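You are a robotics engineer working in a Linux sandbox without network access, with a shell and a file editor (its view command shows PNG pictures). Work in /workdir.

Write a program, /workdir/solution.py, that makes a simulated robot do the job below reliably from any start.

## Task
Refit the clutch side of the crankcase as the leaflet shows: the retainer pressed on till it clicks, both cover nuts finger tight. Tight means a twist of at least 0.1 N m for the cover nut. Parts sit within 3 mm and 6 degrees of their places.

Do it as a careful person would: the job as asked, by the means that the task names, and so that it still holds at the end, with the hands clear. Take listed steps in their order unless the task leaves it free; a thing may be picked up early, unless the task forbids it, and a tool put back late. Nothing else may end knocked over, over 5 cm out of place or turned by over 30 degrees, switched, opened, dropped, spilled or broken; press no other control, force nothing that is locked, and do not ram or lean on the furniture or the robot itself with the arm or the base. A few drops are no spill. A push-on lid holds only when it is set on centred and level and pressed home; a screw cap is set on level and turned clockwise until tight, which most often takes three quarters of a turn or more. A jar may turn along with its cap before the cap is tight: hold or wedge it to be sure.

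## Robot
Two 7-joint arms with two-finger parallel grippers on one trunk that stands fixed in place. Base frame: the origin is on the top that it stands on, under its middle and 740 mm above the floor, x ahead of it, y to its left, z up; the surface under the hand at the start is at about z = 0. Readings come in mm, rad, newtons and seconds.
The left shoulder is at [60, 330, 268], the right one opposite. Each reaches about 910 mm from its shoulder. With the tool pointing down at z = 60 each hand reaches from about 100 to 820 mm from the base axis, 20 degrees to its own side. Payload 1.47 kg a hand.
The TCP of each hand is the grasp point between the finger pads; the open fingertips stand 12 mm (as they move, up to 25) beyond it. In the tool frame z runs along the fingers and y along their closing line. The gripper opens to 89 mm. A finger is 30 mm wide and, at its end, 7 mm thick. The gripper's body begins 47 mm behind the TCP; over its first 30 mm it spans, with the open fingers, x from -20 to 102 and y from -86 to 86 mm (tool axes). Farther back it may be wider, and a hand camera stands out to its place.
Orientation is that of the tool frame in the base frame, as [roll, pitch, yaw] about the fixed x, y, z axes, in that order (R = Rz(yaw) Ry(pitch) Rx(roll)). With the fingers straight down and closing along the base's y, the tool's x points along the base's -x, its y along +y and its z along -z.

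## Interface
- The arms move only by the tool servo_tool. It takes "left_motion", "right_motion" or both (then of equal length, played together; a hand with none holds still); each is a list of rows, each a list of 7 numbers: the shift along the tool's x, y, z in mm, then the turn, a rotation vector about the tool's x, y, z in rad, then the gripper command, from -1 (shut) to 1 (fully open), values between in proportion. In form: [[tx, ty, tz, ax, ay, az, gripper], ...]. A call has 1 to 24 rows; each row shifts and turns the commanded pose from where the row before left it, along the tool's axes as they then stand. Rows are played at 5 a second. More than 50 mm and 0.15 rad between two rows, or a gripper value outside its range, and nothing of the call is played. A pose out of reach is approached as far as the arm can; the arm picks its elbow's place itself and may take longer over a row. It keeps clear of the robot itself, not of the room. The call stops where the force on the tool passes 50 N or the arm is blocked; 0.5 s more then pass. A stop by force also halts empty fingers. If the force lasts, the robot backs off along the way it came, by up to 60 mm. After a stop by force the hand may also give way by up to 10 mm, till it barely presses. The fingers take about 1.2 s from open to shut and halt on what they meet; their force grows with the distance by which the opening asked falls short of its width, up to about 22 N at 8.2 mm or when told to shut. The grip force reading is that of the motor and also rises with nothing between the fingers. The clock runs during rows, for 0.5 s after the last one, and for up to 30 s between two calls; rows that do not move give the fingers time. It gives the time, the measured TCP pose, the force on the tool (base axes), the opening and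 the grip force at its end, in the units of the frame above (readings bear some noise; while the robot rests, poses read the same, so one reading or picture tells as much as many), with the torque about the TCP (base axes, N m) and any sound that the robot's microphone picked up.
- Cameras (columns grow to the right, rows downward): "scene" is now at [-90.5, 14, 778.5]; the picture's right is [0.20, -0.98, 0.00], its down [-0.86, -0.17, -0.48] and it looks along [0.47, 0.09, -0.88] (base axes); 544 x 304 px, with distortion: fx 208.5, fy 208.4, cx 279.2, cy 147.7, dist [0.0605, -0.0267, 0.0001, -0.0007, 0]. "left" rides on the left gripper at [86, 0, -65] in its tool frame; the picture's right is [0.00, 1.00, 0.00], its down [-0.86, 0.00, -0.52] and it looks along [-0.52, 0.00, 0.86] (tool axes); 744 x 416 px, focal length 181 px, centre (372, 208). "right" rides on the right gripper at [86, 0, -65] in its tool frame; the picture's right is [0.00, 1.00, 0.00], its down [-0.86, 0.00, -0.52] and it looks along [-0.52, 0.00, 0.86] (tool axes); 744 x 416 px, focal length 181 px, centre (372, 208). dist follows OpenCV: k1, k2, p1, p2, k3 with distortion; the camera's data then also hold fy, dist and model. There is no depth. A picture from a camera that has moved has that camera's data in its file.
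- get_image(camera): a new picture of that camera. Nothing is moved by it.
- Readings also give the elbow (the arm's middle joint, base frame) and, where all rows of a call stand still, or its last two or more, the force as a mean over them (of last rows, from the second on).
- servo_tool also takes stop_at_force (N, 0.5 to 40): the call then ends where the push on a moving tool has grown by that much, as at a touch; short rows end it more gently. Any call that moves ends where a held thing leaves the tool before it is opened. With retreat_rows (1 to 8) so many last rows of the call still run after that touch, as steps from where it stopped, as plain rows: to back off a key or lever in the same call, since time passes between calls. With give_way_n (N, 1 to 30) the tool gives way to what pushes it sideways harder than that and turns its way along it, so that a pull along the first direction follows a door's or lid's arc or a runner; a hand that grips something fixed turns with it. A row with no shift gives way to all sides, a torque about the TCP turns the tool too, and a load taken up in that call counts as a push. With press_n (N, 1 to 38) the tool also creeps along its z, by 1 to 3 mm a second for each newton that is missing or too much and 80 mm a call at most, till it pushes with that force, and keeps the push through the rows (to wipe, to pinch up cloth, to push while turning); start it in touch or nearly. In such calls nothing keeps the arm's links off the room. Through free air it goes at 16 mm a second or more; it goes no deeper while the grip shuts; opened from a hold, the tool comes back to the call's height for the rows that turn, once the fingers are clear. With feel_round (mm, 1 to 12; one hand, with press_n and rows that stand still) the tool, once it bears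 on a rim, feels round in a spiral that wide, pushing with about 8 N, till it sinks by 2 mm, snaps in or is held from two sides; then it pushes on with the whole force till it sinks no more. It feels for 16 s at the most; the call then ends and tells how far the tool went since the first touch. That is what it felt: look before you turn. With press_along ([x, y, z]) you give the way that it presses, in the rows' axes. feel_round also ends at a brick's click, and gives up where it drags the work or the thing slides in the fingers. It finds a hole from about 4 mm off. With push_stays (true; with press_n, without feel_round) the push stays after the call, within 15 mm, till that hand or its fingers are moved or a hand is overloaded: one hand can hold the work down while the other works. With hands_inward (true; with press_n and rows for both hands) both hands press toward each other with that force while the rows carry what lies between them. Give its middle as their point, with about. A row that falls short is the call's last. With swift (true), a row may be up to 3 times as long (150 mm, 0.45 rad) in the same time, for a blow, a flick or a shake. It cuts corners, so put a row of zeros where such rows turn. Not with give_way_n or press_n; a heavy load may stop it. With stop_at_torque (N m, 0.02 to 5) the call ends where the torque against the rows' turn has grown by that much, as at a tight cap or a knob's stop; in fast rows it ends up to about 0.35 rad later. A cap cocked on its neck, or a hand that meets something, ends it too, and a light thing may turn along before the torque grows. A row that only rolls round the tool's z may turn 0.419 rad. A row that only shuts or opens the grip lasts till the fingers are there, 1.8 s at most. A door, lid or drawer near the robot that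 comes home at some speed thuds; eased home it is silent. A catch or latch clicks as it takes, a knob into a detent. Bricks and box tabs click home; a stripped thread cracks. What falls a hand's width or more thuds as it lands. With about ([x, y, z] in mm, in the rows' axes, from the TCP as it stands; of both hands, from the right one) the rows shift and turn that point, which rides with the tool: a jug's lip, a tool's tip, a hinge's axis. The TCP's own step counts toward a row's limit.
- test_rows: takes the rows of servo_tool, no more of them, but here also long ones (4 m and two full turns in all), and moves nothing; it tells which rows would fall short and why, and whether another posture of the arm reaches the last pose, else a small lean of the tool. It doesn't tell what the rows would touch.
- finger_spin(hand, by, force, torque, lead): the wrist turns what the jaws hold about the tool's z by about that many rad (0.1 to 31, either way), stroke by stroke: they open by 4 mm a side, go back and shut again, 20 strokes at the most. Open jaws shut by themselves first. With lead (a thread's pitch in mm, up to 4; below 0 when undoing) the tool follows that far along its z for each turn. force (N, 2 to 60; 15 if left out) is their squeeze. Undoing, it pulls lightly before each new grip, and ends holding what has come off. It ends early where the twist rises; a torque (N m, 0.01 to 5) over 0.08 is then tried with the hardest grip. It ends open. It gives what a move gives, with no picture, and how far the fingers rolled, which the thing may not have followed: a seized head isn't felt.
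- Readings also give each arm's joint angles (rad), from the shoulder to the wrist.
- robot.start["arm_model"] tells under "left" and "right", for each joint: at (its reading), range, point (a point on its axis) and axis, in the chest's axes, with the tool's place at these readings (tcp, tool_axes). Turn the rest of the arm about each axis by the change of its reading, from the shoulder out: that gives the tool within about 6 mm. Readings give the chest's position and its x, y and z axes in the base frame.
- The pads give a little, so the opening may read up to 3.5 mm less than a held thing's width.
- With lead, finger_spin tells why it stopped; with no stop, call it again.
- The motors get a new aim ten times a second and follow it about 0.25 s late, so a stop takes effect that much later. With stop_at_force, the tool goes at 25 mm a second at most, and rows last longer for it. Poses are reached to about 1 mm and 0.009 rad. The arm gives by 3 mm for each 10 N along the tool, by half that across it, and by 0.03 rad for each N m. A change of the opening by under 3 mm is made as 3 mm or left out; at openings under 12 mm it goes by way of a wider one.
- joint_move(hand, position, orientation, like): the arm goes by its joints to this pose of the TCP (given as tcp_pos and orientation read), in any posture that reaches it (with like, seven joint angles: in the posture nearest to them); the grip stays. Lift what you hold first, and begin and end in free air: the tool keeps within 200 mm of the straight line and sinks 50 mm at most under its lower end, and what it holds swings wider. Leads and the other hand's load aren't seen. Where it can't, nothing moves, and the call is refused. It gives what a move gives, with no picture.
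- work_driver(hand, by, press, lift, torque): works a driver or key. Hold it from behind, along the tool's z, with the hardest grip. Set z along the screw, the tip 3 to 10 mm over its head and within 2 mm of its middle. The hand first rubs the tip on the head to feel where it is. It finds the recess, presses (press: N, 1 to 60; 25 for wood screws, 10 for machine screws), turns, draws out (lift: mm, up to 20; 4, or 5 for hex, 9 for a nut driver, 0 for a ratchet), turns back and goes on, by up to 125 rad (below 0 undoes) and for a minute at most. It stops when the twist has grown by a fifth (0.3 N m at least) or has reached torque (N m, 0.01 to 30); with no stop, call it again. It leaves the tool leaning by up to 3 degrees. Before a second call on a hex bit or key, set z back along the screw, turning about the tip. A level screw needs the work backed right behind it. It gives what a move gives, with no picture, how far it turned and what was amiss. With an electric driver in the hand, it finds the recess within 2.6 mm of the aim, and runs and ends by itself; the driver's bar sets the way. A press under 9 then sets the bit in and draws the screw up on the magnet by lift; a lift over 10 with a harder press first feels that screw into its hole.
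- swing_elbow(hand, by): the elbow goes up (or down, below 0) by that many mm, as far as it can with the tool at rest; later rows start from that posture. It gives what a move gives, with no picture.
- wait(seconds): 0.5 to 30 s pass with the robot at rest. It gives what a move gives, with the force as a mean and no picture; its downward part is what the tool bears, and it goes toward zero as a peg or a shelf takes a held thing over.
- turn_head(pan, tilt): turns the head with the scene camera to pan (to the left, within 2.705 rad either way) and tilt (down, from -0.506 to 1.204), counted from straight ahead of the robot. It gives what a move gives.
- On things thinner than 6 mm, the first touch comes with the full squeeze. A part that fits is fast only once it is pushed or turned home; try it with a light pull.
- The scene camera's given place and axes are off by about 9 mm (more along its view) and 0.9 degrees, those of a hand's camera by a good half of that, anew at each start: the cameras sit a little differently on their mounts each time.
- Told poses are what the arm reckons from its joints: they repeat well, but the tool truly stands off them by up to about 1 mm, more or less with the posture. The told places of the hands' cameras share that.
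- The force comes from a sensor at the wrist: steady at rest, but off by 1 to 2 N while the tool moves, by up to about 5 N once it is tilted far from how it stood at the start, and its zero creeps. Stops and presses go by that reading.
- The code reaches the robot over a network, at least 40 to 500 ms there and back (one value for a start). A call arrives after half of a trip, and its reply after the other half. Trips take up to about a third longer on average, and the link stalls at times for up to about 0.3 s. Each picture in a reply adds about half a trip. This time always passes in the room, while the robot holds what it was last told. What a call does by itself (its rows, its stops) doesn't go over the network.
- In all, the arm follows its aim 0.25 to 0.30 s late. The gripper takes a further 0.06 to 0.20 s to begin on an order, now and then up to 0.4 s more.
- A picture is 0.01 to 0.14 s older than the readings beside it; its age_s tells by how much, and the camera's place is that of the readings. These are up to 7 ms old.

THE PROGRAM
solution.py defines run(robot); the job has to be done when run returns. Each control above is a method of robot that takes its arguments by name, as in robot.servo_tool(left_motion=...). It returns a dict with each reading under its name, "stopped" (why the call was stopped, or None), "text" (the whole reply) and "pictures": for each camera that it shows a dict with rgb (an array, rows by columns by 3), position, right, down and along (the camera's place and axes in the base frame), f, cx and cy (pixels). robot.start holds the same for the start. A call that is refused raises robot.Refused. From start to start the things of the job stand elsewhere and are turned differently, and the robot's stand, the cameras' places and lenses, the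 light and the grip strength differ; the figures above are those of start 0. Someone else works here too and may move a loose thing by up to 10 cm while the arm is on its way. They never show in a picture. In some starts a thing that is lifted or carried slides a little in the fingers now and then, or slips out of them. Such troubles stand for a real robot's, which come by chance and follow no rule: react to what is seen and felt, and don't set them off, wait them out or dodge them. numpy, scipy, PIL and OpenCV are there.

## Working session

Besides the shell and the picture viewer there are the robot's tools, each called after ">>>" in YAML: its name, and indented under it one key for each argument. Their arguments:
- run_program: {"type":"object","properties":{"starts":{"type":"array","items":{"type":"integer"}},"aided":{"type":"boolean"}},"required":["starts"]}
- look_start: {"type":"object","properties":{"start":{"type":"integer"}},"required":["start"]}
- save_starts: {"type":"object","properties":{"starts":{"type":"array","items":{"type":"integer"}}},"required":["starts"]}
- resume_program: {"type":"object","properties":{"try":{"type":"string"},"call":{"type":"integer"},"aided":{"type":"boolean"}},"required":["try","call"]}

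Start 0 reads:
time: 0.0
left_tcp_pos: [186.9, 710.2, 363.7]
left_orientation: [3.14, 0.002, 3.14]
left_wrist_force: [0.0, 0.0, 0.0]
left_torque: [0.0, 0.0, 0.0]
left_gripper_width: 88.7
left_finger_force: 0.0
left_joint angles: [-1.11, -0.26, -0.117, 1.922, -0.03, 1.477, 1.92]
left_elbow: [42.9, 310.0, 564.9]
right_tcp_pos: [390.6, 24.4, 382.3]
right_orientation: [3.141, 0.0, 3.141]
right_wrist_force: [0.0, 0.0, 0.0]
right_torque: [0.0, 0.0, 0.0]
right_gripper_width: 88.7
right_finger_force: 0.1
right_joint angles: [0.719, 0.042, 0.103, 1.548, -0.005, 1.552, -2.32]
right_elbow: [104.9, -283.0, 559.0]
chest position: [-0.1, -0.1, 268.0]
chest axes: [[1.0, 0.0002, 0.0], [-0.0002, 1.0, 0.0], [0.0, 0.0, 1.0]]
head pan, tilt: [0.199, 1.075]
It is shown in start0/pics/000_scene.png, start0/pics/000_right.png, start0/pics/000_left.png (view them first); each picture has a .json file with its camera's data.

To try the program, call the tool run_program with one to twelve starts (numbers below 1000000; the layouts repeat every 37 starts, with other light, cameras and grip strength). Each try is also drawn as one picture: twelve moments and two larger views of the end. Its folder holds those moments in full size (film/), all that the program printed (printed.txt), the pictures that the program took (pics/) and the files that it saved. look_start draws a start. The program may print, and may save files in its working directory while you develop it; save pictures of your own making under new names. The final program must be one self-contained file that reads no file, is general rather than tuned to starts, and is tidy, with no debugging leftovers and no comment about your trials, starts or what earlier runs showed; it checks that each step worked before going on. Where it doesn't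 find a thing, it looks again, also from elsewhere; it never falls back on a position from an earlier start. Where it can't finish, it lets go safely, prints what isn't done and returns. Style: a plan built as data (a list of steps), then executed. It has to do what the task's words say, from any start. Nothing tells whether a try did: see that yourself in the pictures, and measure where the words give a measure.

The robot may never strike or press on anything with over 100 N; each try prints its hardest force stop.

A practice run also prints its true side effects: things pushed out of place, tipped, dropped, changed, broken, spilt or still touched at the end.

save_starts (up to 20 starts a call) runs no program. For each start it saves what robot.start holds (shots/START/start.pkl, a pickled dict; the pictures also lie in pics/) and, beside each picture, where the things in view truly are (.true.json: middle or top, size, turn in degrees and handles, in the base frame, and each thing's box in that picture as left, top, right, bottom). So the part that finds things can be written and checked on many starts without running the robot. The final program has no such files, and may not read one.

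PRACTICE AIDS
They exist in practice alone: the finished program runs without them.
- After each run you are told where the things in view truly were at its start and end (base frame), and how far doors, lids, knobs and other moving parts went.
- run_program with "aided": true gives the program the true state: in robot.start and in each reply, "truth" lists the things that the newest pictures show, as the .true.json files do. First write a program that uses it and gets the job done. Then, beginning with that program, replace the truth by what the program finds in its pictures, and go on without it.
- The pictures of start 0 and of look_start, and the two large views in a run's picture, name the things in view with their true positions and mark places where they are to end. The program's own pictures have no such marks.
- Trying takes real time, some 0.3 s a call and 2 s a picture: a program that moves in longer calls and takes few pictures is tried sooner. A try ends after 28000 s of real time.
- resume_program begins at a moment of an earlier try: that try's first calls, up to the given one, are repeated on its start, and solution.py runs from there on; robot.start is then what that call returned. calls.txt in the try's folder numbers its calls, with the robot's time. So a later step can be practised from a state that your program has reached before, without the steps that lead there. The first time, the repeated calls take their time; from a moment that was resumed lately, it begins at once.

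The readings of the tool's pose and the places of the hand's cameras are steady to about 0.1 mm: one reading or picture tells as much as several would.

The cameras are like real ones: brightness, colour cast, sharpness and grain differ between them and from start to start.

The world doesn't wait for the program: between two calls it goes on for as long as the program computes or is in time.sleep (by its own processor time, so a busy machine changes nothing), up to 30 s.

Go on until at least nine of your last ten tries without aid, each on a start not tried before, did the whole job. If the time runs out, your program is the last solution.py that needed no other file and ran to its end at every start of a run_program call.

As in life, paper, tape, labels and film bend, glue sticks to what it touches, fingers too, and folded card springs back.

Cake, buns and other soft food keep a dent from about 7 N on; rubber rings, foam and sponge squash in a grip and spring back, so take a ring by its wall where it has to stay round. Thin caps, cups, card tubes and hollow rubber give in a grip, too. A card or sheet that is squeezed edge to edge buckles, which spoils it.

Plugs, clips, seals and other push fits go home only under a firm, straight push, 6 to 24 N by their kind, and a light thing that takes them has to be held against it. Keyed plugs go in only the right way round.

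```bash
cd /workdir; ls -laR . | head -50; cat start0/pics/*.json; nproc; free -g
```

```text
.:
total 16
drwxr-xr-x  4 agent agent 4096 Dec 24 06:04 .
drwxr-xr-x 22 root  root  4096 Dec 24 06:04 ..
drwxr-xr-x  2 agent agent 4096 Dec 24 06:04 pics
drwxr-xr-x  3 agent agent 4096 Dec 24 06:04 start0

./pics:
total 8
drwxr-xr-x 2 agent agent 4096 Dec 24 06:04 .
drwxr-xr-x 4 agent agent 4096 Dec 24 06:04 ..

./start0:
total 12
drwxr-xr-x 3 agent agent 4096 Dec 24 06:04 .
drwxr-xr-x 4 agent agent 4096 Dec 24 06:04 ..
drwxr-xr-x 2 agent agent 4096 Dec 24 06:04 pics

./start0/pics:
total 988
drwxr-xr-x 2 agent agent   4096 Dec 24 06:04 .
drwxr-xr-x 3 agent agent   4096 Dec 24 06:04 ..
-rw-r--r-- 1 agent agent    187 Jan  1  1970 000_left.json
-rw-r--r-- 1 agent agent 393265 Jan  1  1970 000_left.png
-rw-r--r-- 1 agent agent    193 Jan  1  1970 000_right.json
-rw-r--r-- 1 agent agent 380255 Jan  1  1970 000_right.png
-rw-r--r-- 1 agent agent    273 Jan  1  1970 000_scene.json
-rw-r--r-- 1 agent agent 209279 Jan  1  1970 000_scene.png
{"position": [99.9, 710.6, 428.2], "right": [0.0023, 1.0, 0.0024], "down": [0.856, -0.0033, 0.517], "along": [0.517, 0.0009, -0.856], "f": 181.1, "cx": 372.0, "cy": 208.0, "age_s": 0.111}{"position": [304.4, 24.3, 447.2], "right": [0.0012, 1.0, -0.0002], "down": [0.8567, -0.0009, 0.5157], "along": [0.5157, -0.0008, -0.8567], "f": 181.1, "cx": 372.0, "cy": 208.0, "age_s": 0.113}{"position": [-90.5, 14.0, 778.5], "right": [0.1977, -0.9803, 0.0], "down": [-0.8622, -0.1739, -0.4757], "along": [0.4663, 0.0941, -0.8796], "f": 208.5, "cx": 279.2, "cy": 147.7, "fy": 208.4, "dist": [0.0605, -0.0267, 0.0001, -0.0007, 0], "model": "radial", "age_s": 0.094}2
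               total        used        free      shared  buff/cache   available
Mem:               3           0           3           0           0           3
Swap:              0           0           0
```

View /workdir/start0/pics/000_scene.png

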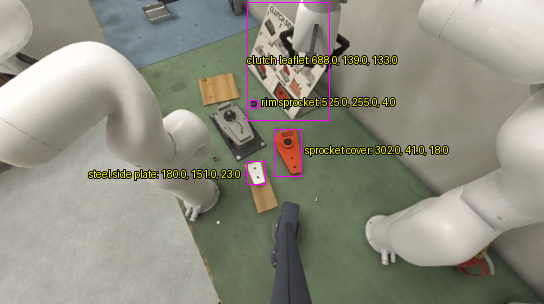

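View /workdir/start0/pics/000_right.png

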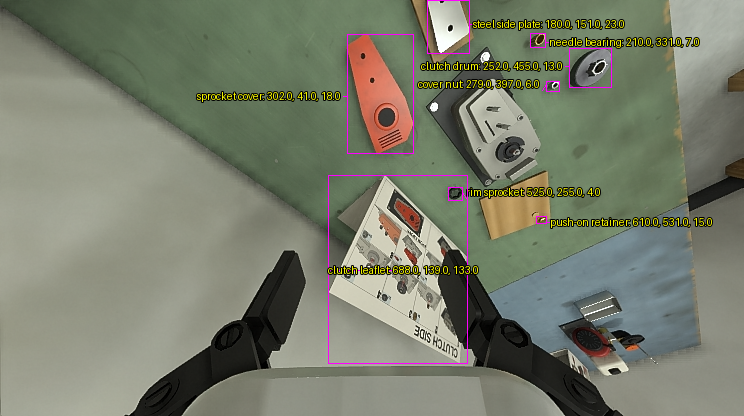

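View /workdir/start0/pics/000_left.png

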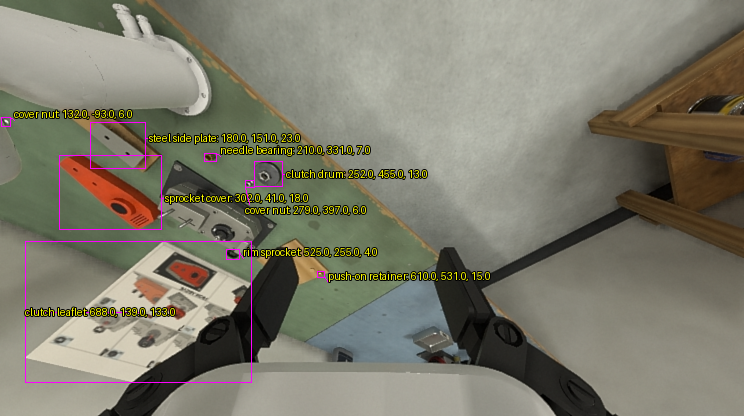

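>>> save_starts:
  starts: [0,1,2,3,4,5,6,7,8,9,10,11,12,13,14,15,16,17,18,19]

```text
shots/0: start.pkl, pics/000_scene.true.json, pics/000_right.true.json, pics/000_left.true.json
shots/1: start.pkl, pics/000_scene.true.json, pics/000_right.true.json, pics/000_left.true.json
shots/2: start.pkl, pics/000_scene.true.json, pics/000_right.true.json, pics/000_left.true.json
shots/3: start.pkl, pics/000_scene.true.json, pics/000_right.true.json, pics/000_left.true.json
shots/4: start.pkl, pics/000_scene.true.json, pics/000_right.true.json, pics/000_left.true.json
shots/5: start.pkl, pics/000_scene.true.json, pics/000_right.true.json, pics/000_left.true.json
shots/6: start.pkl, pics/000_scene.true.json, pics/000_right.true.json, pics/000_left.true.json
shots/7: start.pkl, pics/000_scene.true.json, pics/000_right.true.json, pics/000_left.true.json
shots/8: start.pkl, pics/000_scene.true.json, pics/000_right.true.json, pics/000_left.true.json
shots/9: start.pkl, pics/000_scene.true.json, pics/000_right.true.json, pics/000_left.true.json
shots/10: start.pkl, pics/000_scene.true.json, pics/000_right.true.json, pics/000_left.true.json
shots/11: start.pkl, pics/000_scene.true.json, pics/000_right.true.json, pics/000_left.true.json
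shots/12: start.pkl, pics/000_scene.true.json, pics/000_right.true.json, pics/000_left.true.json
shots/13: start.pkl, pics/000_scene.true.json, pics/000_right.true.json, pics/000_left.true.json
shots/14: start.pkl, pics/000_scene.true.json, pics/000_right.true.json, pics/000_left.true.json
shots/15: start.pkl, pics/000_scene.true.json, pics/000_right.true.json, pics/000_left.true.json
shots/16: start.pkl, pics/000_scene.true.json, pics/000_right.true.json, pics/000_left.true.json
shots/17: start.pkl, pics/000_scene.true.json, pics/000_right.true.json, pics/000_left.true.json
shots/18: start.pkl, pics/000_scene.true.json, pics/000_right.true.json, pics/000_left.true.json
shots/19: start.pkl, pics/000_scene.true.json, pics/000_right.true.json, pics/000_left.true.json
```

>>> look_start:
  start: 1

```text
time: 0.0
left_tcp_pos: [302.9, 468.9, 301.8]
left_orientation: [3.141, 0.0, -3.141]
left_wrist_force: [0.0, 0.0, 0.0]
left_torque: [0.0, 0.0, 0.0]
left_gripper_width: 88.9
left_finger_force: 0.0
left_joint angles: [-1.011, -0.749, 0.347, 2.417, 0.236, 1.447, 2.36]
left_elbow: [-11.9, 181.9, 515.9]
right_tcp_pos: [387.2, 62.8, 336.1]
right_orientation: [3.141, 0.001, 3.141]
right_wrist_force: [0.0, 0.0, 0.0]
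right_torque: [0.0, 0.0, 0.0]
right_gripper_width: 88.9
right_finger_force: 0.1
right_joint angles: [0.785, 0.113, 0.098, 1.595, -0.012, 1.433, -2.257]
right_elbow: [117.1, -266.0, 553.2]
chest position: [-0.0, 0.0, 267.9]
chest axes: [[1.0, 0.0002, 0.0], [-0.0002, 1.0, 0.0], [0.0, 0.0, 1.0]]
head pan, tilt: [0.257, 0.946]
pictures: runs/002_start1/pics/000_scene.png, runs/002_start1/pics/000_right.png, runs/002_start1/pics/000_left.png
```

>>> save_starts:
  starts: [20,21,22,23,24,25,26,27,28,29,30,31,32,33,34,35,36]

```text
shots/20: start.pkl, pics/000_scene.true.json, pics/000_right.true.json, pics/000_left.true.json
shots/21: start.pkl, pics/000_scene.true.json, pics/000_right.true.json, pics/000_left.true.json
shots/22: start.pkl, pics/000_scene.true.json, pics/000_right.true.json, pics/000_left.true.json
shots/23: start.pkl, pics/000_scene.true.json, pics/000_right.true.json, pics/000_left.true.json
shots/24: start.pkl, pics/000_scene.true.json, pics/000_right.true.json, pics/000_left.true.json
shots/25: start.pkl, pics/000_scene.true.json, pics/000_right.true.json, pics/000_left.true.json
shots/26: start.pkl, pics/000_scene.true.json, pics/000_right.true.json, pics/000_left.true.json
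shots/27: start.pkl, pics/000_scene.true.json, pics/000_right.true.json, pics/000_left.true.json
shots/28: start.pkl, pics/000_scene.true.json, pics/000_right.true.json, pics/000_left.true.json
shots/29: start.pkl, pics/000_scene.true.json, pics/000_right.true.json, pics/000_left.true.json
shots/30: start.pkl, pics/000_scene.true.json, pics/000_right.true.json, pics/000_left.true.json
shots/31: start.pkl, pics/000_scene.true.json, pics/000_right.true.json, pics/000_left.true.json
shots/32: start.pkl, pics/000_scene.true.json, pics/000_right.true.json, pics/000_left.true.json
shots/33: start.pkl, pics/000_scene.true.json, pics/000_right.true.json, pics/000_left.true.json
shots/34: start.pkl, pics/000_scene.true.json, pics/000_right.true.json, pics/000_left.true.json
shots/35: start.pkl, pics/000_scene.true.json, pics/000_right.true.json, pics/000_left.true.json
shots/36: start.pkl, pics/000_scene.true.json, pics/000_right.true.json, pics/000_left.true.json
```

```bash
cd /workdir; ls -R shots/0 runs; for c in scene right left; do cat shots/0/pics/000_$c.true.json; echo; done; python3 -c "
import pickle
d=pickle.load(open('shots/0/start.pkl','rb'))
for k,v in d.items():
    if k=='pictures':
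        for c,p in v.items(): print(c,{a:(b if a!='rgb' else b.shape) for a,b in p.items()})
    else: print(k,repr(v))
"; python3 -V; pip list 2>/dev/null
```

```text
runs:
002_start1

runs/002_start1:
pics

runs/002_start1/pics:
000_left.json
000_left.png
000_right.json
000_right.png
000_scene.json
000_scene.png

shots/0:
pics
start.pkl

shots/0/pics:
000_left.json
000_left.png
000_left.true.json
000_right.json
000_right.png
000_right.true.json
000_scene.json
000_scene.png
000_scene.true.json
{"time_s": 0.0, "things": [{"name": "needle bearing", "centre": [210.0, 331.0, 7.0], "size": [16.0, 16.0, 14.0], "yaw": -91.0, "tilt": 0, "foot_top_z": [0.0, 14.0]}, {"name": "clutch drum", "centre": [252.0, 455.0, 13.0], "size": [60.0, 60.0, 25.0], "yaw": -125.0, "tilt": 0, "foot_top_z": [0.0, 25.0]}, {"name": "rim sprocket", "centre": [525.0, 255.0, 4.0], "size": [36.0, 36.0, 9.0], "yaw": 107.0, "tilt": 0, "foot_top_z": [0.0, 9.0], "box": [250, 100, 257, 108]}, {"name": "steel side plate", "centre": [180.0, 151.0, 23.0], "size": [88.0, 56.0, 2.0], "yaw": -148.0, "tilt": 0, "foot_top_z": [22.0, 24.0], "box": [247, 161, 265, 184]}, {"name": "sprocket cover", "centre": [302.0, 41.0, 18.0], "size": [198.0, 98.0, 35.0], "yaw": -155.0, "tilt": 0, "foot_top_z": [0.0, 35.0], "box": [274, 129, 301, 176]}, {"name": "push-on retainer", "centre": [610.0, 531.0, 15.0], "size": [25.0, 22.0, 10.0], "yaw": 158.0, "tilt": 0, "foot_top_z": [10.0, 20.0]}, {"name": "cover nut", "centre": [279.0, 397.0, 6.0], "size": [17.0, 15.0, 12.0], "yaw": -136.0, "tilt": 0, "foot_top_z": [0.0, 12.0]}, {"name": "cover nut", "centre": [132.0, -93.0, 6.0], "size": [17.0, 15.0, 12.0], "yaw": 39.0, "tilt": 0, "foot_top_z": [0.0, 12.0]}, {"name": "clutch leaflet", "centre": [688.0, 139.0, 133.0], "size": [420.0, 193.0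, 265.0], "yaw": -135.0, "tilt": 0, "foot_top_z": [0.0, 265.0], "box": [247, 2, 329, 120]}]}
{"time_s": 0.0, "things": [{"name": "needle bearing", "centre": [210.0, 331.0, 7.0], "size": [16.0, 16.0, 14.0], "yaw": -91.0, "tilt": 0, "foot_top_z": [0.0, 14.0], "box": [530, 33, 545, 47]}, {"name": "clutch drum", "centre": [252.0, 455.0, 13.0], "size": [60.0, 60.0, 25.0], "yaw": -125.0, "tilt": 0, "foot_top_z": [0.0, 25.0], "box": [569, 48, 611, 87]}, {"name": "rim sprocket", "centre": [525.0, 255.0, 4.0], "size": [36.0, 36.0, 9.0], "yaw": 107.0, "tilt": 0, "foot_top_z": [0.0, 9.0], "box": [448, 187, 462, 200]}, {"name": "steel side plate", "centre": [180.0, 151.0, 23.0], "size": [88.0, 56.0, 2.0], "yaw": -148.0, "tilt": 0, "foot_top_z": [22.0, 24.0], "box": [427, 0, 469, 53]}, {"name": "sprocket cover", "centre": [302.0, 41.0, 18.0], "size": [198.0, 98.0, 35.0], "yaw": -155.0, "tilt": 0, "foot_top_z": [0.0, 35.0], "box": [347, 34, 413, 153]}, {"name": "push-on retainer", "centre": [610.0, 531.0, 15.0], "size": [25.0, 22.0, 10.0], "yaw": 158.0, "tilt": 0, "foot_top_z": [10.0, 20.0], "box": [536, 216, 546, 223]}, {"name": "cover nut", "centre": [279.0, 397.0, 6.0], "size": [17.0, 15.0, 12.0], "yaw": -136.0, "tilt": 0, "foot_top_z": [0.0, 12.0], "box": [546, 81, 559, 91]}, {"name": "cover nut", "centre": [132.0, -93.0, 6.0], "size": [17.0, 15.0, 12.0], "yaw": 39.0, "tilt": 0, "foot_top_z": [0.0, 12.0]}, {"name": "clutch leaflet", "centre": [688.0, 139.0, 133.0], "size": [420.0, 193.0, 265.0], "yaw": -135.0, "tilt": 0, "foot_top_z": [0.0, 265.0], "box": [328, 175, 467, 363]}]}
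{"time_s": 0.0, "things": [{"name": "needle bearing", "centre": [210.0, 331.0, 7.0], "size": [16.0, 16.0, 14.0], "yaw": -91.0, "tilt": 0, "foot_top_z": [0.0, 14.0], "box": [204, 153, 216, 161]}, {"name": "clutch drum", "centre": [252.0, 455.0, 13.0], "size": [60.0, 60.0, 25.0], "yaw": -125.0, "tilt": 0, "foot_top_z": [0.0, 25.0], "box": [254, 161, 282, 186]}, {"name": "rim sprocket", "centre": [525.0, 255.0, 4.0], "size": [36.0, 36.0, 9.0], "yaw": 107.0, "tilt": 0, "foot_top_z": [0.0, 9.0], "box": [226, 249, 239, 259]}, {"name": "steel side plate", "centre": [180.0, 151.0, 23.0], "size": [88.0, 56.0, 2.0], "yaw": -148.0, "tilt": 0, "foot_top_z": [22.0, 24.0], "box": [90, 122, 145, 168]}, {"name": "sprocket cover", "centre": [302.0, 41.0, 18.0], "size": [198.0, 98.0, 35.0], "yaw": -155.0, "tilt": 0, "foot_top_z": [0.0, 35.0], "box": [59, 155, 161, 229]}, {"name": "push-on retainer", "centre": [610.0, 531.0, 15.0], "size": [25.0, 22.0, 10.0], "yaw": 158.0, "tilt": 0, "foot_top_z": [10.0, 20.0], "box": [317, 271, 324, 277]}, {"name": "cover nut", "centre": [279.0, 397.0, 6.0], "size": [17.0, 15.0, 12.0], "yaw": -136.0, "tilt": 0, "foot_top_z": [0.0, 12.0], "box": [245, 180, 254, 187]}, {"name": "cover nut", "centre": [132.0, -93.0, 6.0], "size": [17.0, 15.0, 12.0], "yaw": 39.0, "tilt": 0, "foot_top_z": [0.0, 12.0], "box": [1, 117, 10, 126]}, {"name": "clutch leaflet", "centre": [688.0, 139.0, 133.0], "size": [420.0, 193.0, 265.0], "yaw": -135.0, "tilt": 0, "foot_top_z": [0.0, 265.0], "box": [25, 241, 251, 382]}]}
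stopped None
text 'time: 0.0\nleft_tcp_pos: [186.9, 710.2, 363.7]\nleft_orientation: [3.14, 0.002, 3.14]\nleft_wrist_force: [0.0, 0.0, 0.0]\nleft_torque: [0.0, 0.0, 0.0]\nleft_gripper_width: 88.7\nleft_finger_force: 0.0\nleft_joint angles: [-1.11, -0.26, -0.117, 1.922, -0.03, 1.477, 1.92]\nleft_elbow: [42.9, 310.0, 564.9]\nright_tcp_pos: [390.6, 24.4, 382.3]\nright_orientation: [3.141, 0.0, 3.141]\nright_wrist_force: [0.0, 0.0, 0.0]\nright_torque: [0.0, 0.0, 0.0]\nright_gripper_width: 88.7\nright_finger_force: 0.1\nright_joint angles: [0.719, 0.042, 0.103, 1.548, -0.005, 1.552, -2.32]\nright_elbow: [104.9, -283.0, 559.0]\nchest position: [-0.1, -0.1, 268.0]\nchest axes: [[1.0, 0.0002, 0.0], [-0.0002, 1.0, 0.0], [0.0, 0.0, 1.0]]\nhead pan, tilt: [0.199, 1.075]'
time 0.0
left_tcp_pos [186.9, 710.2, 363.7]
left_orientation [3.14, 0.002, 3.14]
left_wrist_force [0.0, 0.0, 0.0]
left_torque [0.0, 0.0, 0.0]
left_gripper_width 88.7
left_finger_force 0.0
left_joint angles [-1.11, -0.26, -0.117, 1.922, -0.03, 1.477, 1.92]
left_elbow [42.9, 310.0, 564.9]
right_tcp_pos [390.6, 24.4, 382.3]
right_orientation [3.141, 0.0, 3.141]
right_wrist_force [0.0, 0.0, 0.0]
right_torque [0.0, 0.0, 0.0]
right_gripper_width 88.7
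right_finger_force 0.1
right_joint angles [0.719, 0.042, 0.103, 1.548, -0.005, 1.552, -2.32]
right_elbow [104.9, -283.0, 559.0]
chest position [-0.1, -0.1, 268.0]
chest axes [[1.0, 0.0002, 0.0], [-0.0002, 1.0, 0.0], [0.0, 0.0, 1.0]]
head pan, tilt [0.199, 1.075]
scene {'position': array([-90.5,  14. , 778.5]), 'right': array([ 0.1977, -0.9803,  0.    ]), 'down': array([-0.8622, -0.1739, -0.4757]), 'along': array([ 0.4663,  0.0941, -0.8796]), 'f': 208.5, 'cx': 279.2, 'cy': 147.7, 'fy': 208.4, 'dist': array([ 0.0605, -0.0267,  0.0001, -0.0007,  0.    ]), 'model': 'radial', 'age_s': 0.094, 'rgb': (304, 544, 3)}
right {'position': array([304.4,  24.3, 447.2]), 'right': array([ 1.2e-03,  1.0e+00, -2.0e-04]), 'down': array([ 0.8567, -0.0009,  0.5157]), 'along': array([ 5.157e-01, -8.000e-04, -8.567e-01]), 'f': 181.1, 'cx': 372.0, 'cy': 208.0, 'age_s': 0.113, 'rgb': (416, 744, 3)}
left {'position': array([ 99.9, 710.6, 428.2]), 'right': array([0.0023, 1.    , 0.0024]), 'down': array([ 0.856 , -0.0033,  0.517 ]), 'along': array([ 0.517 ,  0.0009, -0.856 ]), 'f': 181.1, 'cx': 372.0, 'cy': 208.0, 'age_s': 0.111, 'rgb': (416, 744, 3)}
arm_model {'left': {'at': [-1.11055, -0.26023, -0.11711, 1.92108, -0.03002, 1.47637, 1.91934], 'range': [[-3.05433, 3.05433], [-2.02458, 2.05949], [-3.05433, 3.05433], [-0.05236, 3.15905], [-3.05433, 3.05433], [-1.65806, 3.10669], [-3.05433, 3.05433]], 'point': [[60.0, 330.0, 0.0], [60.0, 330.0, 0.0], [26.5, 262.4, 283.2], [43.4, 310.3, 296.6], [160.5, 638.2, 342.3], [160.5, 638.2, 342.3], [186.7, 709.8, 245.6]], 'axis': [[0.0, 0.0, -1.0], [-0.8959, 0.4442, 0.0], [0.1143, 0.2305, -0.9663], [-0.9399, 0.34, -0.0301], [-0.3413, -0.9355, 0.0916], [-0.9394, 0.3427, -0.0002], [-0.0011, -0.0025, 1.0]], 'slides': [False, False, False, False, False, False, False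], 'tcp': [186.9, 710.2, 95.8], 'tool_axes': [[-1.0, 0.0013, -0.0011], [0.0013, 1.0, 0.0025], [0.0011, 0.0025, -1.0]]}, 'right': {'at': [0.71908, 0.04276, 0.10367, 1.54846, -0.00436, 1.55107, -2.31884], 'range': [[-3.05433, 3.05433], [-2.02458, 2.05949], [-3.05433, 3.05433], [-0.05236, 3.15905], [-3.05433, 3.05433], [-1.65806, 3.10669], [-3.05433, 3.05433]], 'point': [[60.0, -330.0, 0.0], [60.0, -330.0, 0.0], [69.4, -321.8, 292.8], [105.1, -283.3, 290.5], [339.3, -31.4, 361.2], [339.3, -31.4, 361.2], [391.0, 24.3, 264.1]], 'axis': [[0.0, 0.0, 1.0], [-0.6587, 0.7524, 0.0], [0.0321, 0.0281, 0.9991], [-0.733, 0.6802, 0.0044], [0.68, 0.7329, -0.02], [-0.7331, 0.6801, 0.0], [-0.0002, -0.0003, -1.0]], 'slides': [False, False, False, False, False, False, False], 'tcp': [390.9, 24.3, 114.3], 'tool_axes': [[-1.0, -0.0001, 0.0002], [-0.0001, 1.0, -0.0003], [-0.0002, -0.0003, -1.0]]}}
Python 3.13.15
```

View /workdir/runs/002_start1/pics/000_right.png

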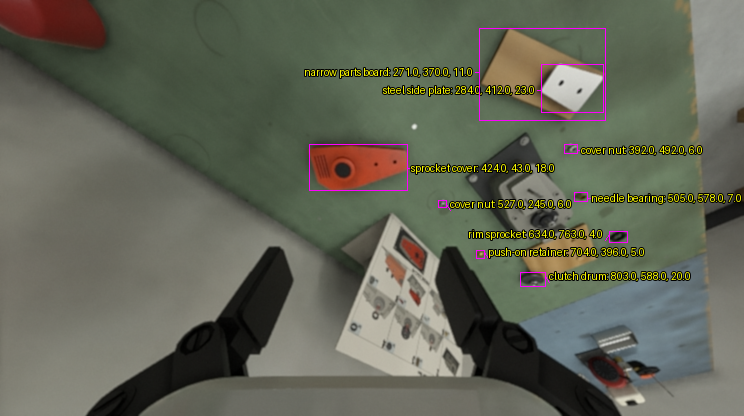

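View /workdir/runs/002_start1/pics/000_scene.png

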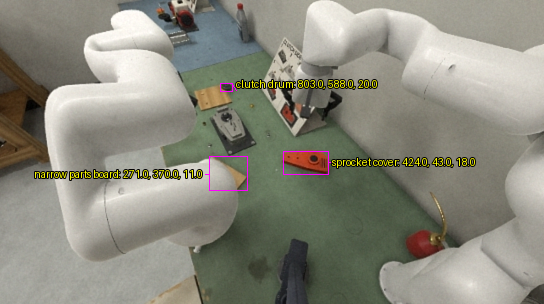

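```bash
cd /workdir; python3 -c "
import json,pickle
for s in range(37):
    d=pickle.load(open(f'shots/{s}/start.pkl','rb'))
    th={}
    L=[]
    for c in ['scene','right','left']:
        for t in json.load(open(f'shots/{s}/pics/000_{c}.true.json'))['things']:
            k=(t['name'],tuple(t['centre']))
            if k not in th: th[k]=t
    print('---',s,d['left_tcp_pos'],d['right_tcp_pos'],d['head pan, tilt'], d['pictures']['left']['f'],d['pictures']['right']['f'],d['pictures']['left']['rgb'].shape)
    print('; '.join('%s %s y%d %s'%(k[0].split()[-1],[int(x) for x in k[1]],t['yaw'],([int(x) for x in t['size']] if s<2 or 'board' in k[0] else '')+('' if not t['tilt'] else ' TILT') if not isinstance(([int(x) for x in t['size']] if s<2 or 'board' in k[0] else ''),list) else [int(x) for x in t['size']]) for k,t in th.items()))
"; python3 -c "
import numpy,scipy,cv2,PIL;print(numpy.__version__,scipy.__version__,cv2.__version__,PIL.__version__)
import importlib
for m in ['torch','sklearn','matplotlib','skimage','numba','mujoco']:
    try: importlib.import_module(m);print(m,'ok')
    except Exception as e: print(m,'no')
"; which gcc g++ cc
```

```text
--- 0 [186.9, 710.2, 363.7] [390.6, 24.4, 382.3] [0.199, 1.075] 181.1 181.1 (416, 744, 3)
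bearing [210, 331, 7] y-91 [16, 16, 14]; drum [252, 455, 13] y-125 [60, 60, 25]; sprocket [525, 255, 4] y107 [36, 36, 9]; plate [180, 151, 23] y-148 [88, 56, 2]; cover [302, 41, 18] y-155 [198, 98, 35]; retainer [610, 531, 15] y158 [25, 22, 10]; nut [279, 397, 6] y-136 [17, 15, 12]; nut [132, -93, 6] y39 [17, 15, 12]; leaflet [688, 139, 133] y-135 [420, 193, 265]
--- 1 [302.9, 468.9, 301.8] [387.2, 62.8, 336.1] [0.257, 0.946] 181.1 181.1 (416, 744, 3)
bearing [505, 578, 7] y-114 [16, 16, 14]; drum [803, 588, 20] y-121 [60, 60, 25]; sprocket [634, 763, 4] y-99 [36, 36, 9]; plate [284, 412, 23] y-107 [88, 56, 2]; cover [424, 43, 18] y97 [198, 98, 35]; retainer [704, 396, 5] y-130 [25, 22, 10]; nut [392, 492, 6] y162 [17, 15, 12]; nut [527, 245, 6] y-179 [17, 15, 12]; board [271, 370, 11] y-107 [200, 76, 22]
--- 2 [421.9, 482.5, 283.4] [387.2, 58.2, 318.6] [0.468, 1.082] 181.1 181.1 (416, 744, 3)
bearing [412, 216, 7] y149 ; drum [631, 684, 13] y21 ; sprocket [352, 470, 4] y-44 ; plate [173, 162, 23] y-130 ; cover [250, 38, 18] y29 ; retainer [307, 433, 5] y177 ; nut [205, 310, 6] y105 ; nut [378, 123, 6] y59 ; leaflet [597, 53, 133] y-146 ; board [589, 493, 8] y-135 [170, 170, 16]; board [144, 128, 11] y-130 [200, 76, 22]
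--- 3 [68.0, 730.3, 342.6] [385.8, 64.3, 297.8] [0.506, 1.101] 181.1 181.1 (416, 744, 3)
bearing [166, 739, 7] y-3  TILT; drum [334, 736, 18] y-50  TILT; sprocket [426, 467, 4] y19 ; plate [228, 133, 23] y-84 ; cover [482, 48, 18] y-104 ; retainer [393, 581, 5] y155 ; nut [443, 235, 6] y-23 ; nut [17, 141, 6] y157 ; board [233, 89, 11] y-84 [200, 76, 22]; board [244, 639, 8] y-86 [170, 170, 16]
--- 4 [402.0, 499.1, 328.3] [389.6, 42.7, 358.2] [0.29, 1.115] 181.1 181.1 (416, 744, 3)
bearing [602, 387, 17] y-97 ; drum [598, 638, 13] y174 ; sprocket [310, 448, 4] y119 ; plate [127, 200, 23] y-148 ; cover [157, -69, 18] y15 ; retainer [477, 229, 5] y133 ; nut [359, 130, 6] y-97 ; board [569, 420, 8] y-141 [170, 170, 16]; leaflet [667, 161, 133] y-125 
--- 5 [314.2, 477.3, 376.5] [388.0, 53.9, 357.5] [0.309, 0.972] 181.1 181.1 (416, 744, 3)
drum [564, 314, 13] y-78 ; sprocket [682, 579, 14] y53 ; plate [244, 218, 23] y-123 ; cover [318, 86, 18] y-137 ; retainer [759, 414, 5] y-138 ; nut [459, 232, 6] y30 ; nut [318, 355, 9] y61  TILT; leaflet [585, 51, 133] y-140 ; board [220, 181, 11] y-123 [200, 76, 22]
--- 6 [402.4, 492.4, 328.1] [318.7, 34.7, 383.1] [0.588, 0.949] 181.1 181.1 (416, 744, 3)
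bearing [316, 416, 7] y-63 ; drum [328, 529, 13] y-75 ; sprocket [604, 665, 14] y-126  TILT; plate [199, 295, 23] y-107 ; cover [315, 12, 18] y-68 ; retainer [577, 329, 5] y-163 ; nut [87, 114, 6] y-160 ; nut [62, 181, 6] y66 ; board [641, 580, 8] y-137 [170, 170, 16]; leaflet [614, 173, 133] y-135 
--- 7 [442.8, 463.0, 300.4] [462.7, -19.4, 346.8] [0.333, 1.033] 181.1 181.1 (416, 744, 3)
bearing [415, 251, 15] y136 ; drum [645, 594, 21] y141  TILT; sprocket [494, 246, 4] y112 ; plate [227, 191, 23] y-147 ; cover [325, 7, 18] y16 ; retainer [461, 585, 15] y-84 ; nut [439, 171, 6] y-116 ; nut [278, 362, 6] y11 ; board [541, 622, 8] y-134 [170, 170, 16]; leaflet [701, 130, 133] y-136 
--- 8 [425.8, 439.7, 353.4] [390.4, 34.2, 348.5] [0.209, 1.061] 181.1 181.1 (416, 744, 3)
bearing [302, 466, 7] y-66 ; drum [677, 437, 23] y69 ; sprocket [590, 390, 14] y-171 ; plate [165, 171, 23] y-158 ; cover [212, 12, 18] y-134 ; retainer [523, 179, 5] y-175 ; nut [277, -59, 6] y-111 ; leaflet [649, 71, 133] y-133 ; board [607, 461, 8] y-124 [170, 170, 16]; board [124, 155, 11] y-158 [200, 76, 22]
--- 9 [389.7, 508.5, 289.1] [319.6, 24.7, 367.8] [0.272, 0.997] 181.1 181.1 (416, 744, 3)
bearing [692, 499, 17] y-75 ; drum [601, 323, 13] y-31 ; sprocket [320, 480, 4] y77 ; plate [263, 210, 23] y-138 ; cover [294, 15, 18] y-104 ; retainer [775, 562, 15] y-175 ; nut [571, 245, 6] y89 ; nut [187, 304, 6] y-3 ; board [230, 180, 11] y-138 [200, 76, 22]; board [704, 520, 8] y-122 [170, 170, 16]
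--- 10 [186.2, 710.0, 362.3] [461.6, 32.9, 351.2] [0.321, 1.087] 181.1 181.1 (416, 744, 3)
bearing [372, 495, 7] y-97 ; drum [500, 622, 13] y-76 ; sprocket [738, 455, 4] y91 ; plate [181, 109, 23] y-138 ; cover [206, -63, 18] y33 ; retainer [472, 201, 5] y-44 ; nut [213, 306, 6] y-79 ; leaflet [624, 87, 133] y-144 
--- 11 [358.8, 531.1, 326.8] [463.0, 12.4, 293.7] [0.497, 0.979] 181.1 181.1 (416, 744, 3)
bearing [437, 540, 7] y163 ; drum [644, 327, 13] y7 ; sprocket [713, 486, 14] y145 ; plate [301, 452, 23] y-100 ; cover [320, 33, 18] y-134 ; retainer [532, 723, 5] y-70 ; nut [163, 243, 6] y8 ; nut [309, 187, 6] y-133 ; leaflet [674, 118, 133] y-138 ; board [294, 409, 11] y-100 [200, 76, 22]
--- 12 [300.8, 441.5, 392.1] [461.4, 43.7, 341.6] [0.468, 0.949] 181.1 181.1 (416, 744, 3)
bearing [707, 521, 17] y41 ; drum [444, 617, 13] y-39 ; sprocket [406, 520, 4] y121 ; plate [190, 234, 23] y-111 ; cover [434, -11, 18] y0 ; retainer [756, 511, 15] y-58 ; nut [231, 375, 6] y-56 ; nut [413, 155, 6] y-169 ; leaflet [702, 249, 133] y-131 
--- 13 [391.1, 499.9, 316.9] [390.5, 31.4, 304.4] [0.829, 1.023] 181.1 181.1 (416, 744, 3)
bearing [632, 716, 7] y133 ; drum [610, 319, 13] y-23 ; sprocket [422, 564, 4] y75 ; plate [178, 265, 23] y-137 ; cover [230, 115, 18] y-144 ; retainer [410, 255, 13] y-140 ; nut [494, 186, 6] y66 ; nut [337, 436, 6] y163 ; board [624, 528, 8] y-135 [170, 170, 16]; board [146, 235, 11] y-137 [200, 76, 22]; leaflet [739, 191, 133] y-128 
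--- 14 [327.9, 498.8, 391.3] [462.9, 12.0, 329.6] [0.375, 0.949] 181.1 181.1 (416, 744, 3)
bearing [706, 426, 7] y35 ; drum [410, 538, 13] y-27 ; sprocket [771, 447, 4] y173 ; plate [244, 324, 23] y-111 ; cover [367, 33, 18] y152 ; retainer [333, 428, 5] y60 ; nut [427, 255, 14] y31 ; nut [177, 145, 6] y-73 ; leaflet [692, 167, 133] y-134 
--- 15 [330.3, 425.6, 359.2] [462.4, -19.0, 320.7] [0.187, 1.089] 181.1 181.1 (416, 744, 3)
bearing [570, 218, 7] y1 ; drum [430, 586, 18] y-115  TILT; sprocket [525, 427, 14] y71 ; plate [154, 197, 23] y-155 ; cover [193, -97, 18] y43 ; retainer [307, 390, 5] y-7 ; nut [459, 156, 6] y102 ; nut [228, 305, 6] y55 ; leaflet [558, 6, 133] y-138 ; board [520, 520, 8] y-113 [170, 170, 16]
--- 16 [412.2, 463.3, 350.4] [390.5, 33.4, 330.1] [0.18, 0.983] 181.1 181.1 (416, 744, 3)
bearing [644, 302, 7] y-69 ; drum [359, 427, 13] y20 ; sprocket [749, 442, 4] y-101 ; plate [234, 270, 23] y-161 ; cover [344, -13, 18] y-49 ; retainer [387, 161, 5] y-5 ; nut [457, 107, 6] y87 ; nut [362, 120, 6] y-90 ; board [624, 528, 8] y-135 [170, 170, 16]; board [193, 256, 11] y-161 [200, 76, 22]; leaflet [733, 175, 133] y-136 
--- 17 [372.7, 521.4, 368.2] [462.9, 5.6, 369.3] [0.407, 1.014] 181.1 181.1 (416, 744, 3)
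bearing [670, 319, 7] y-171 ; drum [554, 451, 22] y-17  TILT; sprocket [739, 508, 11] y-42  TILT; plate [170, 272, 23] y-137 ; cover [228, 45, 18] y6 ; retainer [670, 419, 5] y-145 ; nut [335, 409, 6] y91 ; nut [532, 251, 6] y69 ; leaflet [742, 174, 133] y-128 ; board [624, 528, 8] y-135 [170, 170, 16]
--- 18 [380.8, 432.0, 298.5] [462.0, 30.1, 294.2] [0.29, 0.883] 181.1 181.1 (416, 744, 3)
bearing [789, 494, 7] y118 ; drum [827, 596, 13] y128 ; sprocket [715, 517, 4] y-78 ; plate [322, 296, 23] y-129 ; cover [473, 85, 18] y43 ; retainer [698, 588, 15] y-93 ; nut [339, 467, 6] y-47 ; nut [283, 413, 6] y50 ; board [294, 262, 11] y-129 [200, 76, 22]; board [636, 638, 8] y-131 [170, 170, 16]
--- 19 [368.4, 386.6, 303.5] [384.5, 75.4, 343.1] [0.503, 0.944] 181.1 181.1 (416, 744, 3)
bearing [375, 472, 7] y137 ; drum [750, 572, 23] y-28 ; plate [314, 282, 23] y-139 ; cover [369, 125, 18] y-127 ; retainer [376, 572, 5] y-151 ; nut [304, 484, 6] y-112 ; nut [211, 463, 6] y-61 ; board [280, 253, 11] y-139 [200, 76, 22]; leaflet [656, 106, 133] y-129 
--- 20 [339.8, 431.4, 355.4] [462.9, 1.8, 303.7] [0.438, 1.066] 181.1 181.1 (416, 744, 3)
bearing [280, 542, 17] y-45 ; drum [368, 460, 18] y-34  TILT; sprocket [166, 495, 13] y56  TILT; plate [105, 158, 23] y-87 ; cover [403, -101, 18] y165 ; retainer [403, 621, 5] y144 ; nut [406, 294, 6] y-39 ; nut [420, 173, 6] y-121 ; leaflet [560, 345, 133] y-93 ; board [255, 504, 8] y-89 [170, 170, 16]
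--- 21 [413.0, 490.0, 293.0] [384.9, 73.2, 353.8] [0.744, 0.939] 181.1 181.1 (416, 744, 3)
bearing [650, 688, 17] y-132 ; drum [684, 440, 13] y-92 ; sprocket [592, 396, 9] y-68  TILT; plate [272, 412, 23] y-104 ; cover [417, 74, 18] y-23 ; retainer [416, 488, 5] y166 ; nut [443, 326, 14] y-28 ; nut [305, 166, 6] y-42 ; board [262, 369, 11] y-104 [200, 76, 22]; board [707, 624, 8] y-152 [170, 170, 16]
--- 22 [324.2, 498.4, 382.5] [389.2, 42.9, 323.5] [0.286, 0.951] 181.1 181.1 (416, 744, 3)
bearing [565, 301, 7] y-4 ; drum [507, 563, 17] y148  TILT; sprocket [695, 489, 14] y9  TILT; plate [316, 435, 23] y-107 ; cover [402, 136, 18] y-64 ; retainer [616, 396, 5] y18 ; nut [227, 327, 8] y-110  TILT; nut [254, 201, 6] y96 ; board [303, 393, 11] y-107 [200, 76, 22]
--- 23 [355.5, 533.3, 345.2] [387.1, 57.8, 366.3] [0.326, 0.953] 181.1 181.1 (416, 744, 3)
bearing [571, 299, 7] y-72 ; drum [821, 523, 13] y22 ; sprocket [691, 399, 4] y-1 ; plate [323, 291, 23] y-135 ; cover [375, 164, 18] y-130 ; retainer [762, 467, 5] y39 ; nut [555, 238, 6] y-83 ; nut [224, 134, 6] y-62 ; board [292, 260, 11] y-135 [200, 76, 22]; leaflet [696, 174, 133] y-132 
--- 24 [380.9, 468.4, 370.9] [462.2, 25.9, 341.4] [0.382, 0.963] 181.1 181.1 (416, 744, 3)
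bearing [418, 531, 7] y152 ; drum [677, 428, 13] y120 ; sprocket [493, 725, 4] y63 ; plate [283, 330, 23] y-125 ; cover [363, 26, 18] y-135 ; retainer [622, 618, 11] y98  TILT; nut [535, 265, 6] y95 ; nut [558, 302, 6] y124 ; leaflet [727, 189, 133] y-130 ; board [258, 294, 11] y-125 [200, 76, 22]
--- 25 [374.2, 520.3, 334.9] [453.5, 91.8, 290.0] [0.195, 1.012] 181.1 181.1 (416, 744, 3)
bearing [347, 383, 7] y8 ; drum [577, 293, 13] y-163 ; sprocket [358, 546, 4] y125 ; plate [278, 202, 23] y-140 ; cover [344, -40, 18] y176 ; retainer [543, 634, 5] y145 ; nut [206, 283, 6] y-123 ; nut [224, 412, 6] y-18 ; leaflet [722, 198, 133] y-134 ; board [244, 174, 11] y-140 [200, 76, 22]; board [624, 528, 8] y-135 [170, 170, 16]
--- 26 [318.9, -29.8, 367.1] [369.5, -540.2, 391.7] [-0.747, 0.874] 181.1 181.1 (416, 744, 3)
bearing [438, -555, 7] y-43 ; drum [795, -756, 13] y66 ; sprocket [567, -707, 4] y-41 ; plate [473, -146, 23] y168 ; cover [239, -256, 18] y134 ; retainer [754, -614, 15] y-121 ; nut [385, -449, 6] y-124 ; nut [209, -346, 6] y-91 ; leaflet [279, -649, 133] y131 ; board [430, -137, 11] y168 [200, 76, 22]
--- 27 [419.4, 434.2, 323.0] [387.2, 57.5, 357.0] [0.452, 1.002] 181.1 181.1 (416, 744, 3)
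bearing [574, 312, 7] y-100 ; drum [629, 440, 13] y-13 ; sprocket [467, 627, 13] y-26  TILT; plate [220, 318, 23] y-109 ; cover [322, 2, 18] y-41 ; retainer [367, 469, 5] y12 ; nut [339, 352, 14] y130 ; nut [476, 245, 6] y160 ; board [555, 595, 8] y-129 [170, 170, 16]; leaflet [657, 115, 133] y-129 ; board [206, 276, 11] y-109 [200, 76, 22]
--- 28 [385.7, 511.5, 287.1] [390.6, 26.2, 376.3] [0.363, 1.009] 181.1 181.1 (416, 744, 3)
bearing [633, 403, 7] y117 ; drum [612, 560, 23] y-7 ; sprocket [521, 535, 14] y135 ; plate [202, 261, 23] y-143 ; cover [329, 11, 18] y85 ; retainer [531, 265, 5] y171 ; nut [402, 450, 6] y-112 ; nut [443, 201, 6] y73 ; board [595, 578, 8] y-136 [170, 170, 16]; board [167, 234, 11] y-143 [200, 76, 22]
--- 29 [343.0, 430.3, 339.3] [389.4, 39.9, 321.4] [0.529, 1.049] 181.1 181.1 (416, 744, 3)
bearing [316, 483, 7] y112 ; drum [354, 576, 13] y78 ; sprocket [412, 653, 4] y106 ; plate [237, 194, 23] y-139 ; cover [305, 1, 18] y-62 ; retainer [611, 530, 15] y46 ; leaflet [651, 145, 133] y-119 ; board [204, 165, 11] y-139 [200, 76, 22]
--- 30 [351.9, 535.5, 366.5] [462.1, 28.3, 320.3] [0.67, 0.963] 181.1 181.1 (416, 744, 3)
bearing [316, 635, 7] y-114 ; drum [565, 312, 13] y104 ; sprocket [710, 441, 4] y60 ; plate [216, 296, 23] y-112 ; cover [294, 63, 18] y136 ; retainer [716, 558, 15] y-64 ; nut [499, 281, 6] y-13 ; nut [156, 94, 6] y132 ; leaflet [672, 181, 133] y-133 
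--- 31 [397.9, 502.4, 303.0] [529.6, 8.8, 284.3] [0.262, 1.042] 181.1 181.1 (416, 744, 3)
bearing [429, 492, 7] y152 ; drum [468, 244, 13] y142 ; sprocket [561, 287, 4] y146 ; plate [202, 293, 23] y-141 ; cover [332, 74, 18] y49 ; retainer [616, 600, 15] y132 ; nut [446, 160, 6] y-65 ; leaflet [730, 219, 133] y-128 ; board [629, 568, 8] y-113 [170, 170, 16]; board [168, 266, 11] y-141 [200, 76, 22]
--- 32 [354.4, 534.0, 341.0] [387.8, 55.5, 351.2] [0.485, 0.932] 181.1 181.1 (416, 744, 3)
bearing [565, 540, 15] y72 ; drum [466, 651, 13] y-161 ; sprocket [603, 590, 14] y-145 ; plate [294, 450, 23] y-108 ; cover [372, 143, 18] y-125 ; retainer [599, 677, 5] y136 ; nut [268, 184, 6] y169 ; nut [215, 201, 6] y-141 ; board [281, 408, 11] y-108 [200, 76, 22]
--- 33 [442.8, 467.9, 316.3] [319.4, 26.4, 379.1] [0.408, 0.963] 181.1 181.1 (416, 744, 3)
bearing [717, 454, 7] y92 ; drum [436, 695, 13] y171 ; sprocket [736, 336, 4] y-101 ; plate [258, 201, 23] y-136 ; cover [294, 77, 18] y42 ; retainer [610, 309, 5] y57 ; nut [200, 274, 6] y-24 ; nut [320, 257, 8] y124  TILT; board [624, 528, 8] y-135 [170, 170, 16]; leaflet [598, 56, 133] y-134 ; board [226, 171, 11] y-136 [200, 76, 22]
--- 34 [353.7, 472.7, 372.6] [462.9, 7.1, 371.8] [0.347, 1.098] 181.1 181.1 (416, 744, 3)
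bearing [259, 421, 7] y144 ; drum [308, 501, 19] y44  TILT; sprocket [389, 570, 4] y-109 ; plate [149, 40, 23] y-82 ; cover [457, -63, 18] y111 ; retainer [179, 290, 11] y106  TILT; nut [208, 157, 14] y23 ; leaflet [576, 379, 133] y-75 ; board [218, 552, 8] y-107 [170, 170, 16]
--- 35 [449.1, 483.9, 282.8] [462.8, 11.4, 329.6] [0.667, 0.915] 181.1 181.1 (416, 744, 3)
bearing [845, 406, 7] y-9 ; drum [592, 279, 13] y-142 ; sprocket [609, 375, 4] y92 ; plate [230, 206, 23] y-132 ; cover [290, 86, 18] y-126 ; retainer [731, 386, 5] y114 ; nut [412, 61, 6] y-15 ; leaflet [648, 95, 133] y-135 ; board [624, 528, 8] y-135 [170, 170, 16]; board [201, 174, 11] y-132 [200, 76, 22]
--- 36 [411.7, 459.4, 370.9] [390.2, 36.8, 348.7] [0.248, 1.112] 181.1 181.1 (416, 744, 3)
bearing [293, 457, 7] y54 ; drum [655, 557, 18] y-133  TILT; sprocket [396, 565, 4] y-124 ; plate [179, 143, 23] y-132 ; cover [269, 29, 18] y-143 ; retainer [533, 432, 15] y-10 ; nut [217, 296, 6] y157 ; leaflet [614, 73, 133] y-130 ; board [622, 454, 8] y-106 [170, 170, 16]; board [149, 111, 11] y-132 [200, 76, 22]
2.3.5 1.16.1 4.12.0 12.3.0
torch no
sklearn no
matplotlib no
skimage no
numba no
mujoco okwhich: no gcc in (/usr/local/sbin:/usr/local/bin:/usr/sbin:/usr/bin:/sbin:/bin)
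which: no g++ in (/usr/local/sbin:/usr/local/bin:/usr/sbin:/usr/bin:/sbin:/bin)
which: no cc in (/usr/local/sbin:/usr/local/bin:/usr/sbin:/usr/bin:/sbin:/bin)
```

```bash
cd /workdir; mkdir -p tmp; python3 -c "
import pickle,numpy as np,cv2
def mont(ss,name):
    rows=[]
    for s in ss:
        d=pickle.load(open(f'shots/{s}/start.pkl','rb'))
        p=d['pictures']
        sc=cv2.resize(p['scene']['rgb'],(744,416))
        rows.append(np.hstack([sc,p['left']['rgb']]))
    cv2.imwrite(name,np.vstack(rows)[...,::-1])
mont([2,3,7],'tmp/m1.png');mont([20,26,34],'tmp/m2.png')
"
python3 -c "
import json
for s in range(37):
    th={}
    for c in ['scene','right','left']:
        for t in json.load(open(f'/workdir/shots/{s}/pics/000_{c}.true.json'))['things']:
            if t['tilt']: th[t['name'],tuple(t['centre'])]=t
    for t in th.values(): print(s,t)
"
```

```text
1 {'name': 'clutch drum', 'centre': [803.0, 588.0, 20.0], 'size': [60.0, 60.0, 25.0], 'yaw': -121.0, 'tilt': 16, 'foot_top_z': [-2.0, 43.0], 'box': [396, 297, 415, 310]}
3 {'name': 'needle bearing', 'centre': [166.0, 739.0, 7.0], 'size': [16.0, 16.0, 14.0], 'yaw': -3.0, 'tilt': 90, 'foot_top_z': [-3.0, 18.0], 'box': [372, 184, 378, 190]}
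3 {'name': 'clutch drum', 'centre': [334.0, 736.0, 18.0], 'size': [60.0, 60.0, 25.0], 'yaw': -50.0, 'tilt': 11, 'foot_top_z': [0.0, 36.0], 'box': [363, 232, 384, 249]}
5 {'name': 'cover nut', 'centre': [318.0, 355.0, 9.0], 'size': [17.0, 15.0, 12.0], 'yaw': 61.0, 'tilt': 40, 'foot_top_z': [0.0, 19.0], 'box': [313, 140, 321, 148]}
6 {'name': 'rim sprocket', 'centre': [604.0, 665.0, 14.0], 'size': [36.0, 36.0, 9.0], 'yaw': -126.0, 'tilt': 34, 'foot_top_z': [-2.0, 29.0], 'box': [434, 219, 447, 233]}
7 {'name': 'clutch drum', 'centre': [645.0, 594.0, 21.0], 'size': [60.0, 60.0, 25.0], 'yaw': 141.0, 'tilt': 16, 'foot_top_z': [-1.0, 42.0], 'box': [413, 224, 438, 243]}
15 {'name': 'clutch drum', 'centre': [430.0, 586.0, 18.0], 'size': [60.0, 60.0, 25.0], 'yaw': -115.0, 'tilt': 11, 'foot_top_z': [0.0, 37.0], 'box': [421, 176, 446, 200]}
17 {'name': 'clutch drum', 'centre': [554.0, 451.0, 22.0], 'size': [60.0, 60.0, 25.0], 'yaw': -17.0, 'tilt': 2, 'foot_top_z': [8.0, 36.0], 'box': [334, 202, 356, 223]}
17 {'name': 'rim sprocket', 'centre': [739.0, 508.0, 11.0], 'size': [36.0, 36.0, 9.0], 'yaw': -42.0, 'tilt': 22, 'foot_top_z': [0.0, 22.0], 'box': [361, 255, 372, 263]}
20 {'name': 'clutch drum', 'centre': [368.0, 460.0, 18.0], 'size': [60.0, 60.0, 25.0], 'yaw': -34.0, 'tilt': 11, 'foot_top_z': [-2.0, 38.0], 'box': [374, 145, 401, 172]}
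20 {'name': 'rim sprocket', 'centre': [166.0, 495.0, 13.0], 'size': [36.0, 36.0, 9.0], 'yaw': 56.0, 'tilt': 30, 'foot_top_z': [-4.0, 29.0], 'box': [401, 26, 424, 53]}
21 {'name': 'rim sprocket', 'centre': [592.0, 396.0, 9.0], 'size': [36.0, 36.0, 9.0], 'yaw': -68.0, 'tilt': 14, 'foot_top_z': [-1.0, 19.0], 'box': [326, 223, 340, 234]}
22 {'name': 'clutch drum', 'centre': [507.0, 563.0, 17.0], 'size': [60.0, 60.0, 25.0], 'yaw': 148.0, 'tilt': 9, 'foot_top_z': [-1.0, 35.0], 'box': [384, 200, 406, 221]}
22 {'name': 'rim sprocket', 'centre': [695.0, 489.0, 14.0], 'size': [36.0, 36.0, 9.0], 'yaw': 9.0, 'tilt': 34, 'foot_top_z': [-3.0, 30.0], 'box': [364, 254, 375, 265]}
22 {'name': 'cover nut', 'centre': [227.0, 327.0, 8.0], 'size': [17.0, 15.0, 12.0], 'yaw': -110.0, 'tilt': 90, 'foot_top_z': [-4.0, 19.0], 'box': [283, 89, 292, 98]}
24 {'name': 'push-on retainer', 'centre': [622.0, 618.0, 11.0], 'size': [25.0, 22.0, 10.0], 'yaw': 98.0, 'tilt': 39, 'foot_top_z': [0.0, 21.0], 'box': [418, 222, 426, 230]}
27 {'name': 'rim sprocket', 'centre': [467.0, 627.0, 13.0], 'size': [36.0, 36.0, 9.0], 'yaw': -26.0, 'tilt': 32, 'foot_top_z': [-2.0, 28.0], 'box': [453, 164, 469, 181]}
33 {'name': 'cover nut', 'centre': [320.0, 257.0, 8.0], 'size': [17.0, 15.0, 12.0], 'yaw': 124.0, 'tilt': 101, 'foot_top_z': [-4.0, 19.0], 'box': [240, 69, 254, 82]}
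34 {'name': 'clutch drum', 'centre': [308.0, 501.0, 19.0], 'size': [60.0, 60.0, 25.0], 'yaw': 44.0, 'tilt': 13, 'foot_top_z': [-2.0, 41.0], 'box': [371, 106, 400, 137]}
34 {'name': 'push-on retainer', 'centre': [179.0, 290.0, 11.0], 'size': [25.0, 22.0, 10.0], 'yaw': 106.0, 'tilt': 35, 'foot_top_z': [-1.0, 23.0], 'box': [262, 37, 277, 51]}
36 {'name': 'clutch drum', 'centre': [655.0, 557.0, 18.0], 'size': [60.0, 60.0, 25.0], 'yaw': -133.0, 'tilt': 11, 'foot_top_z': [-2.0, 38.0], 'box': [393, 223, 414, 242]}
```

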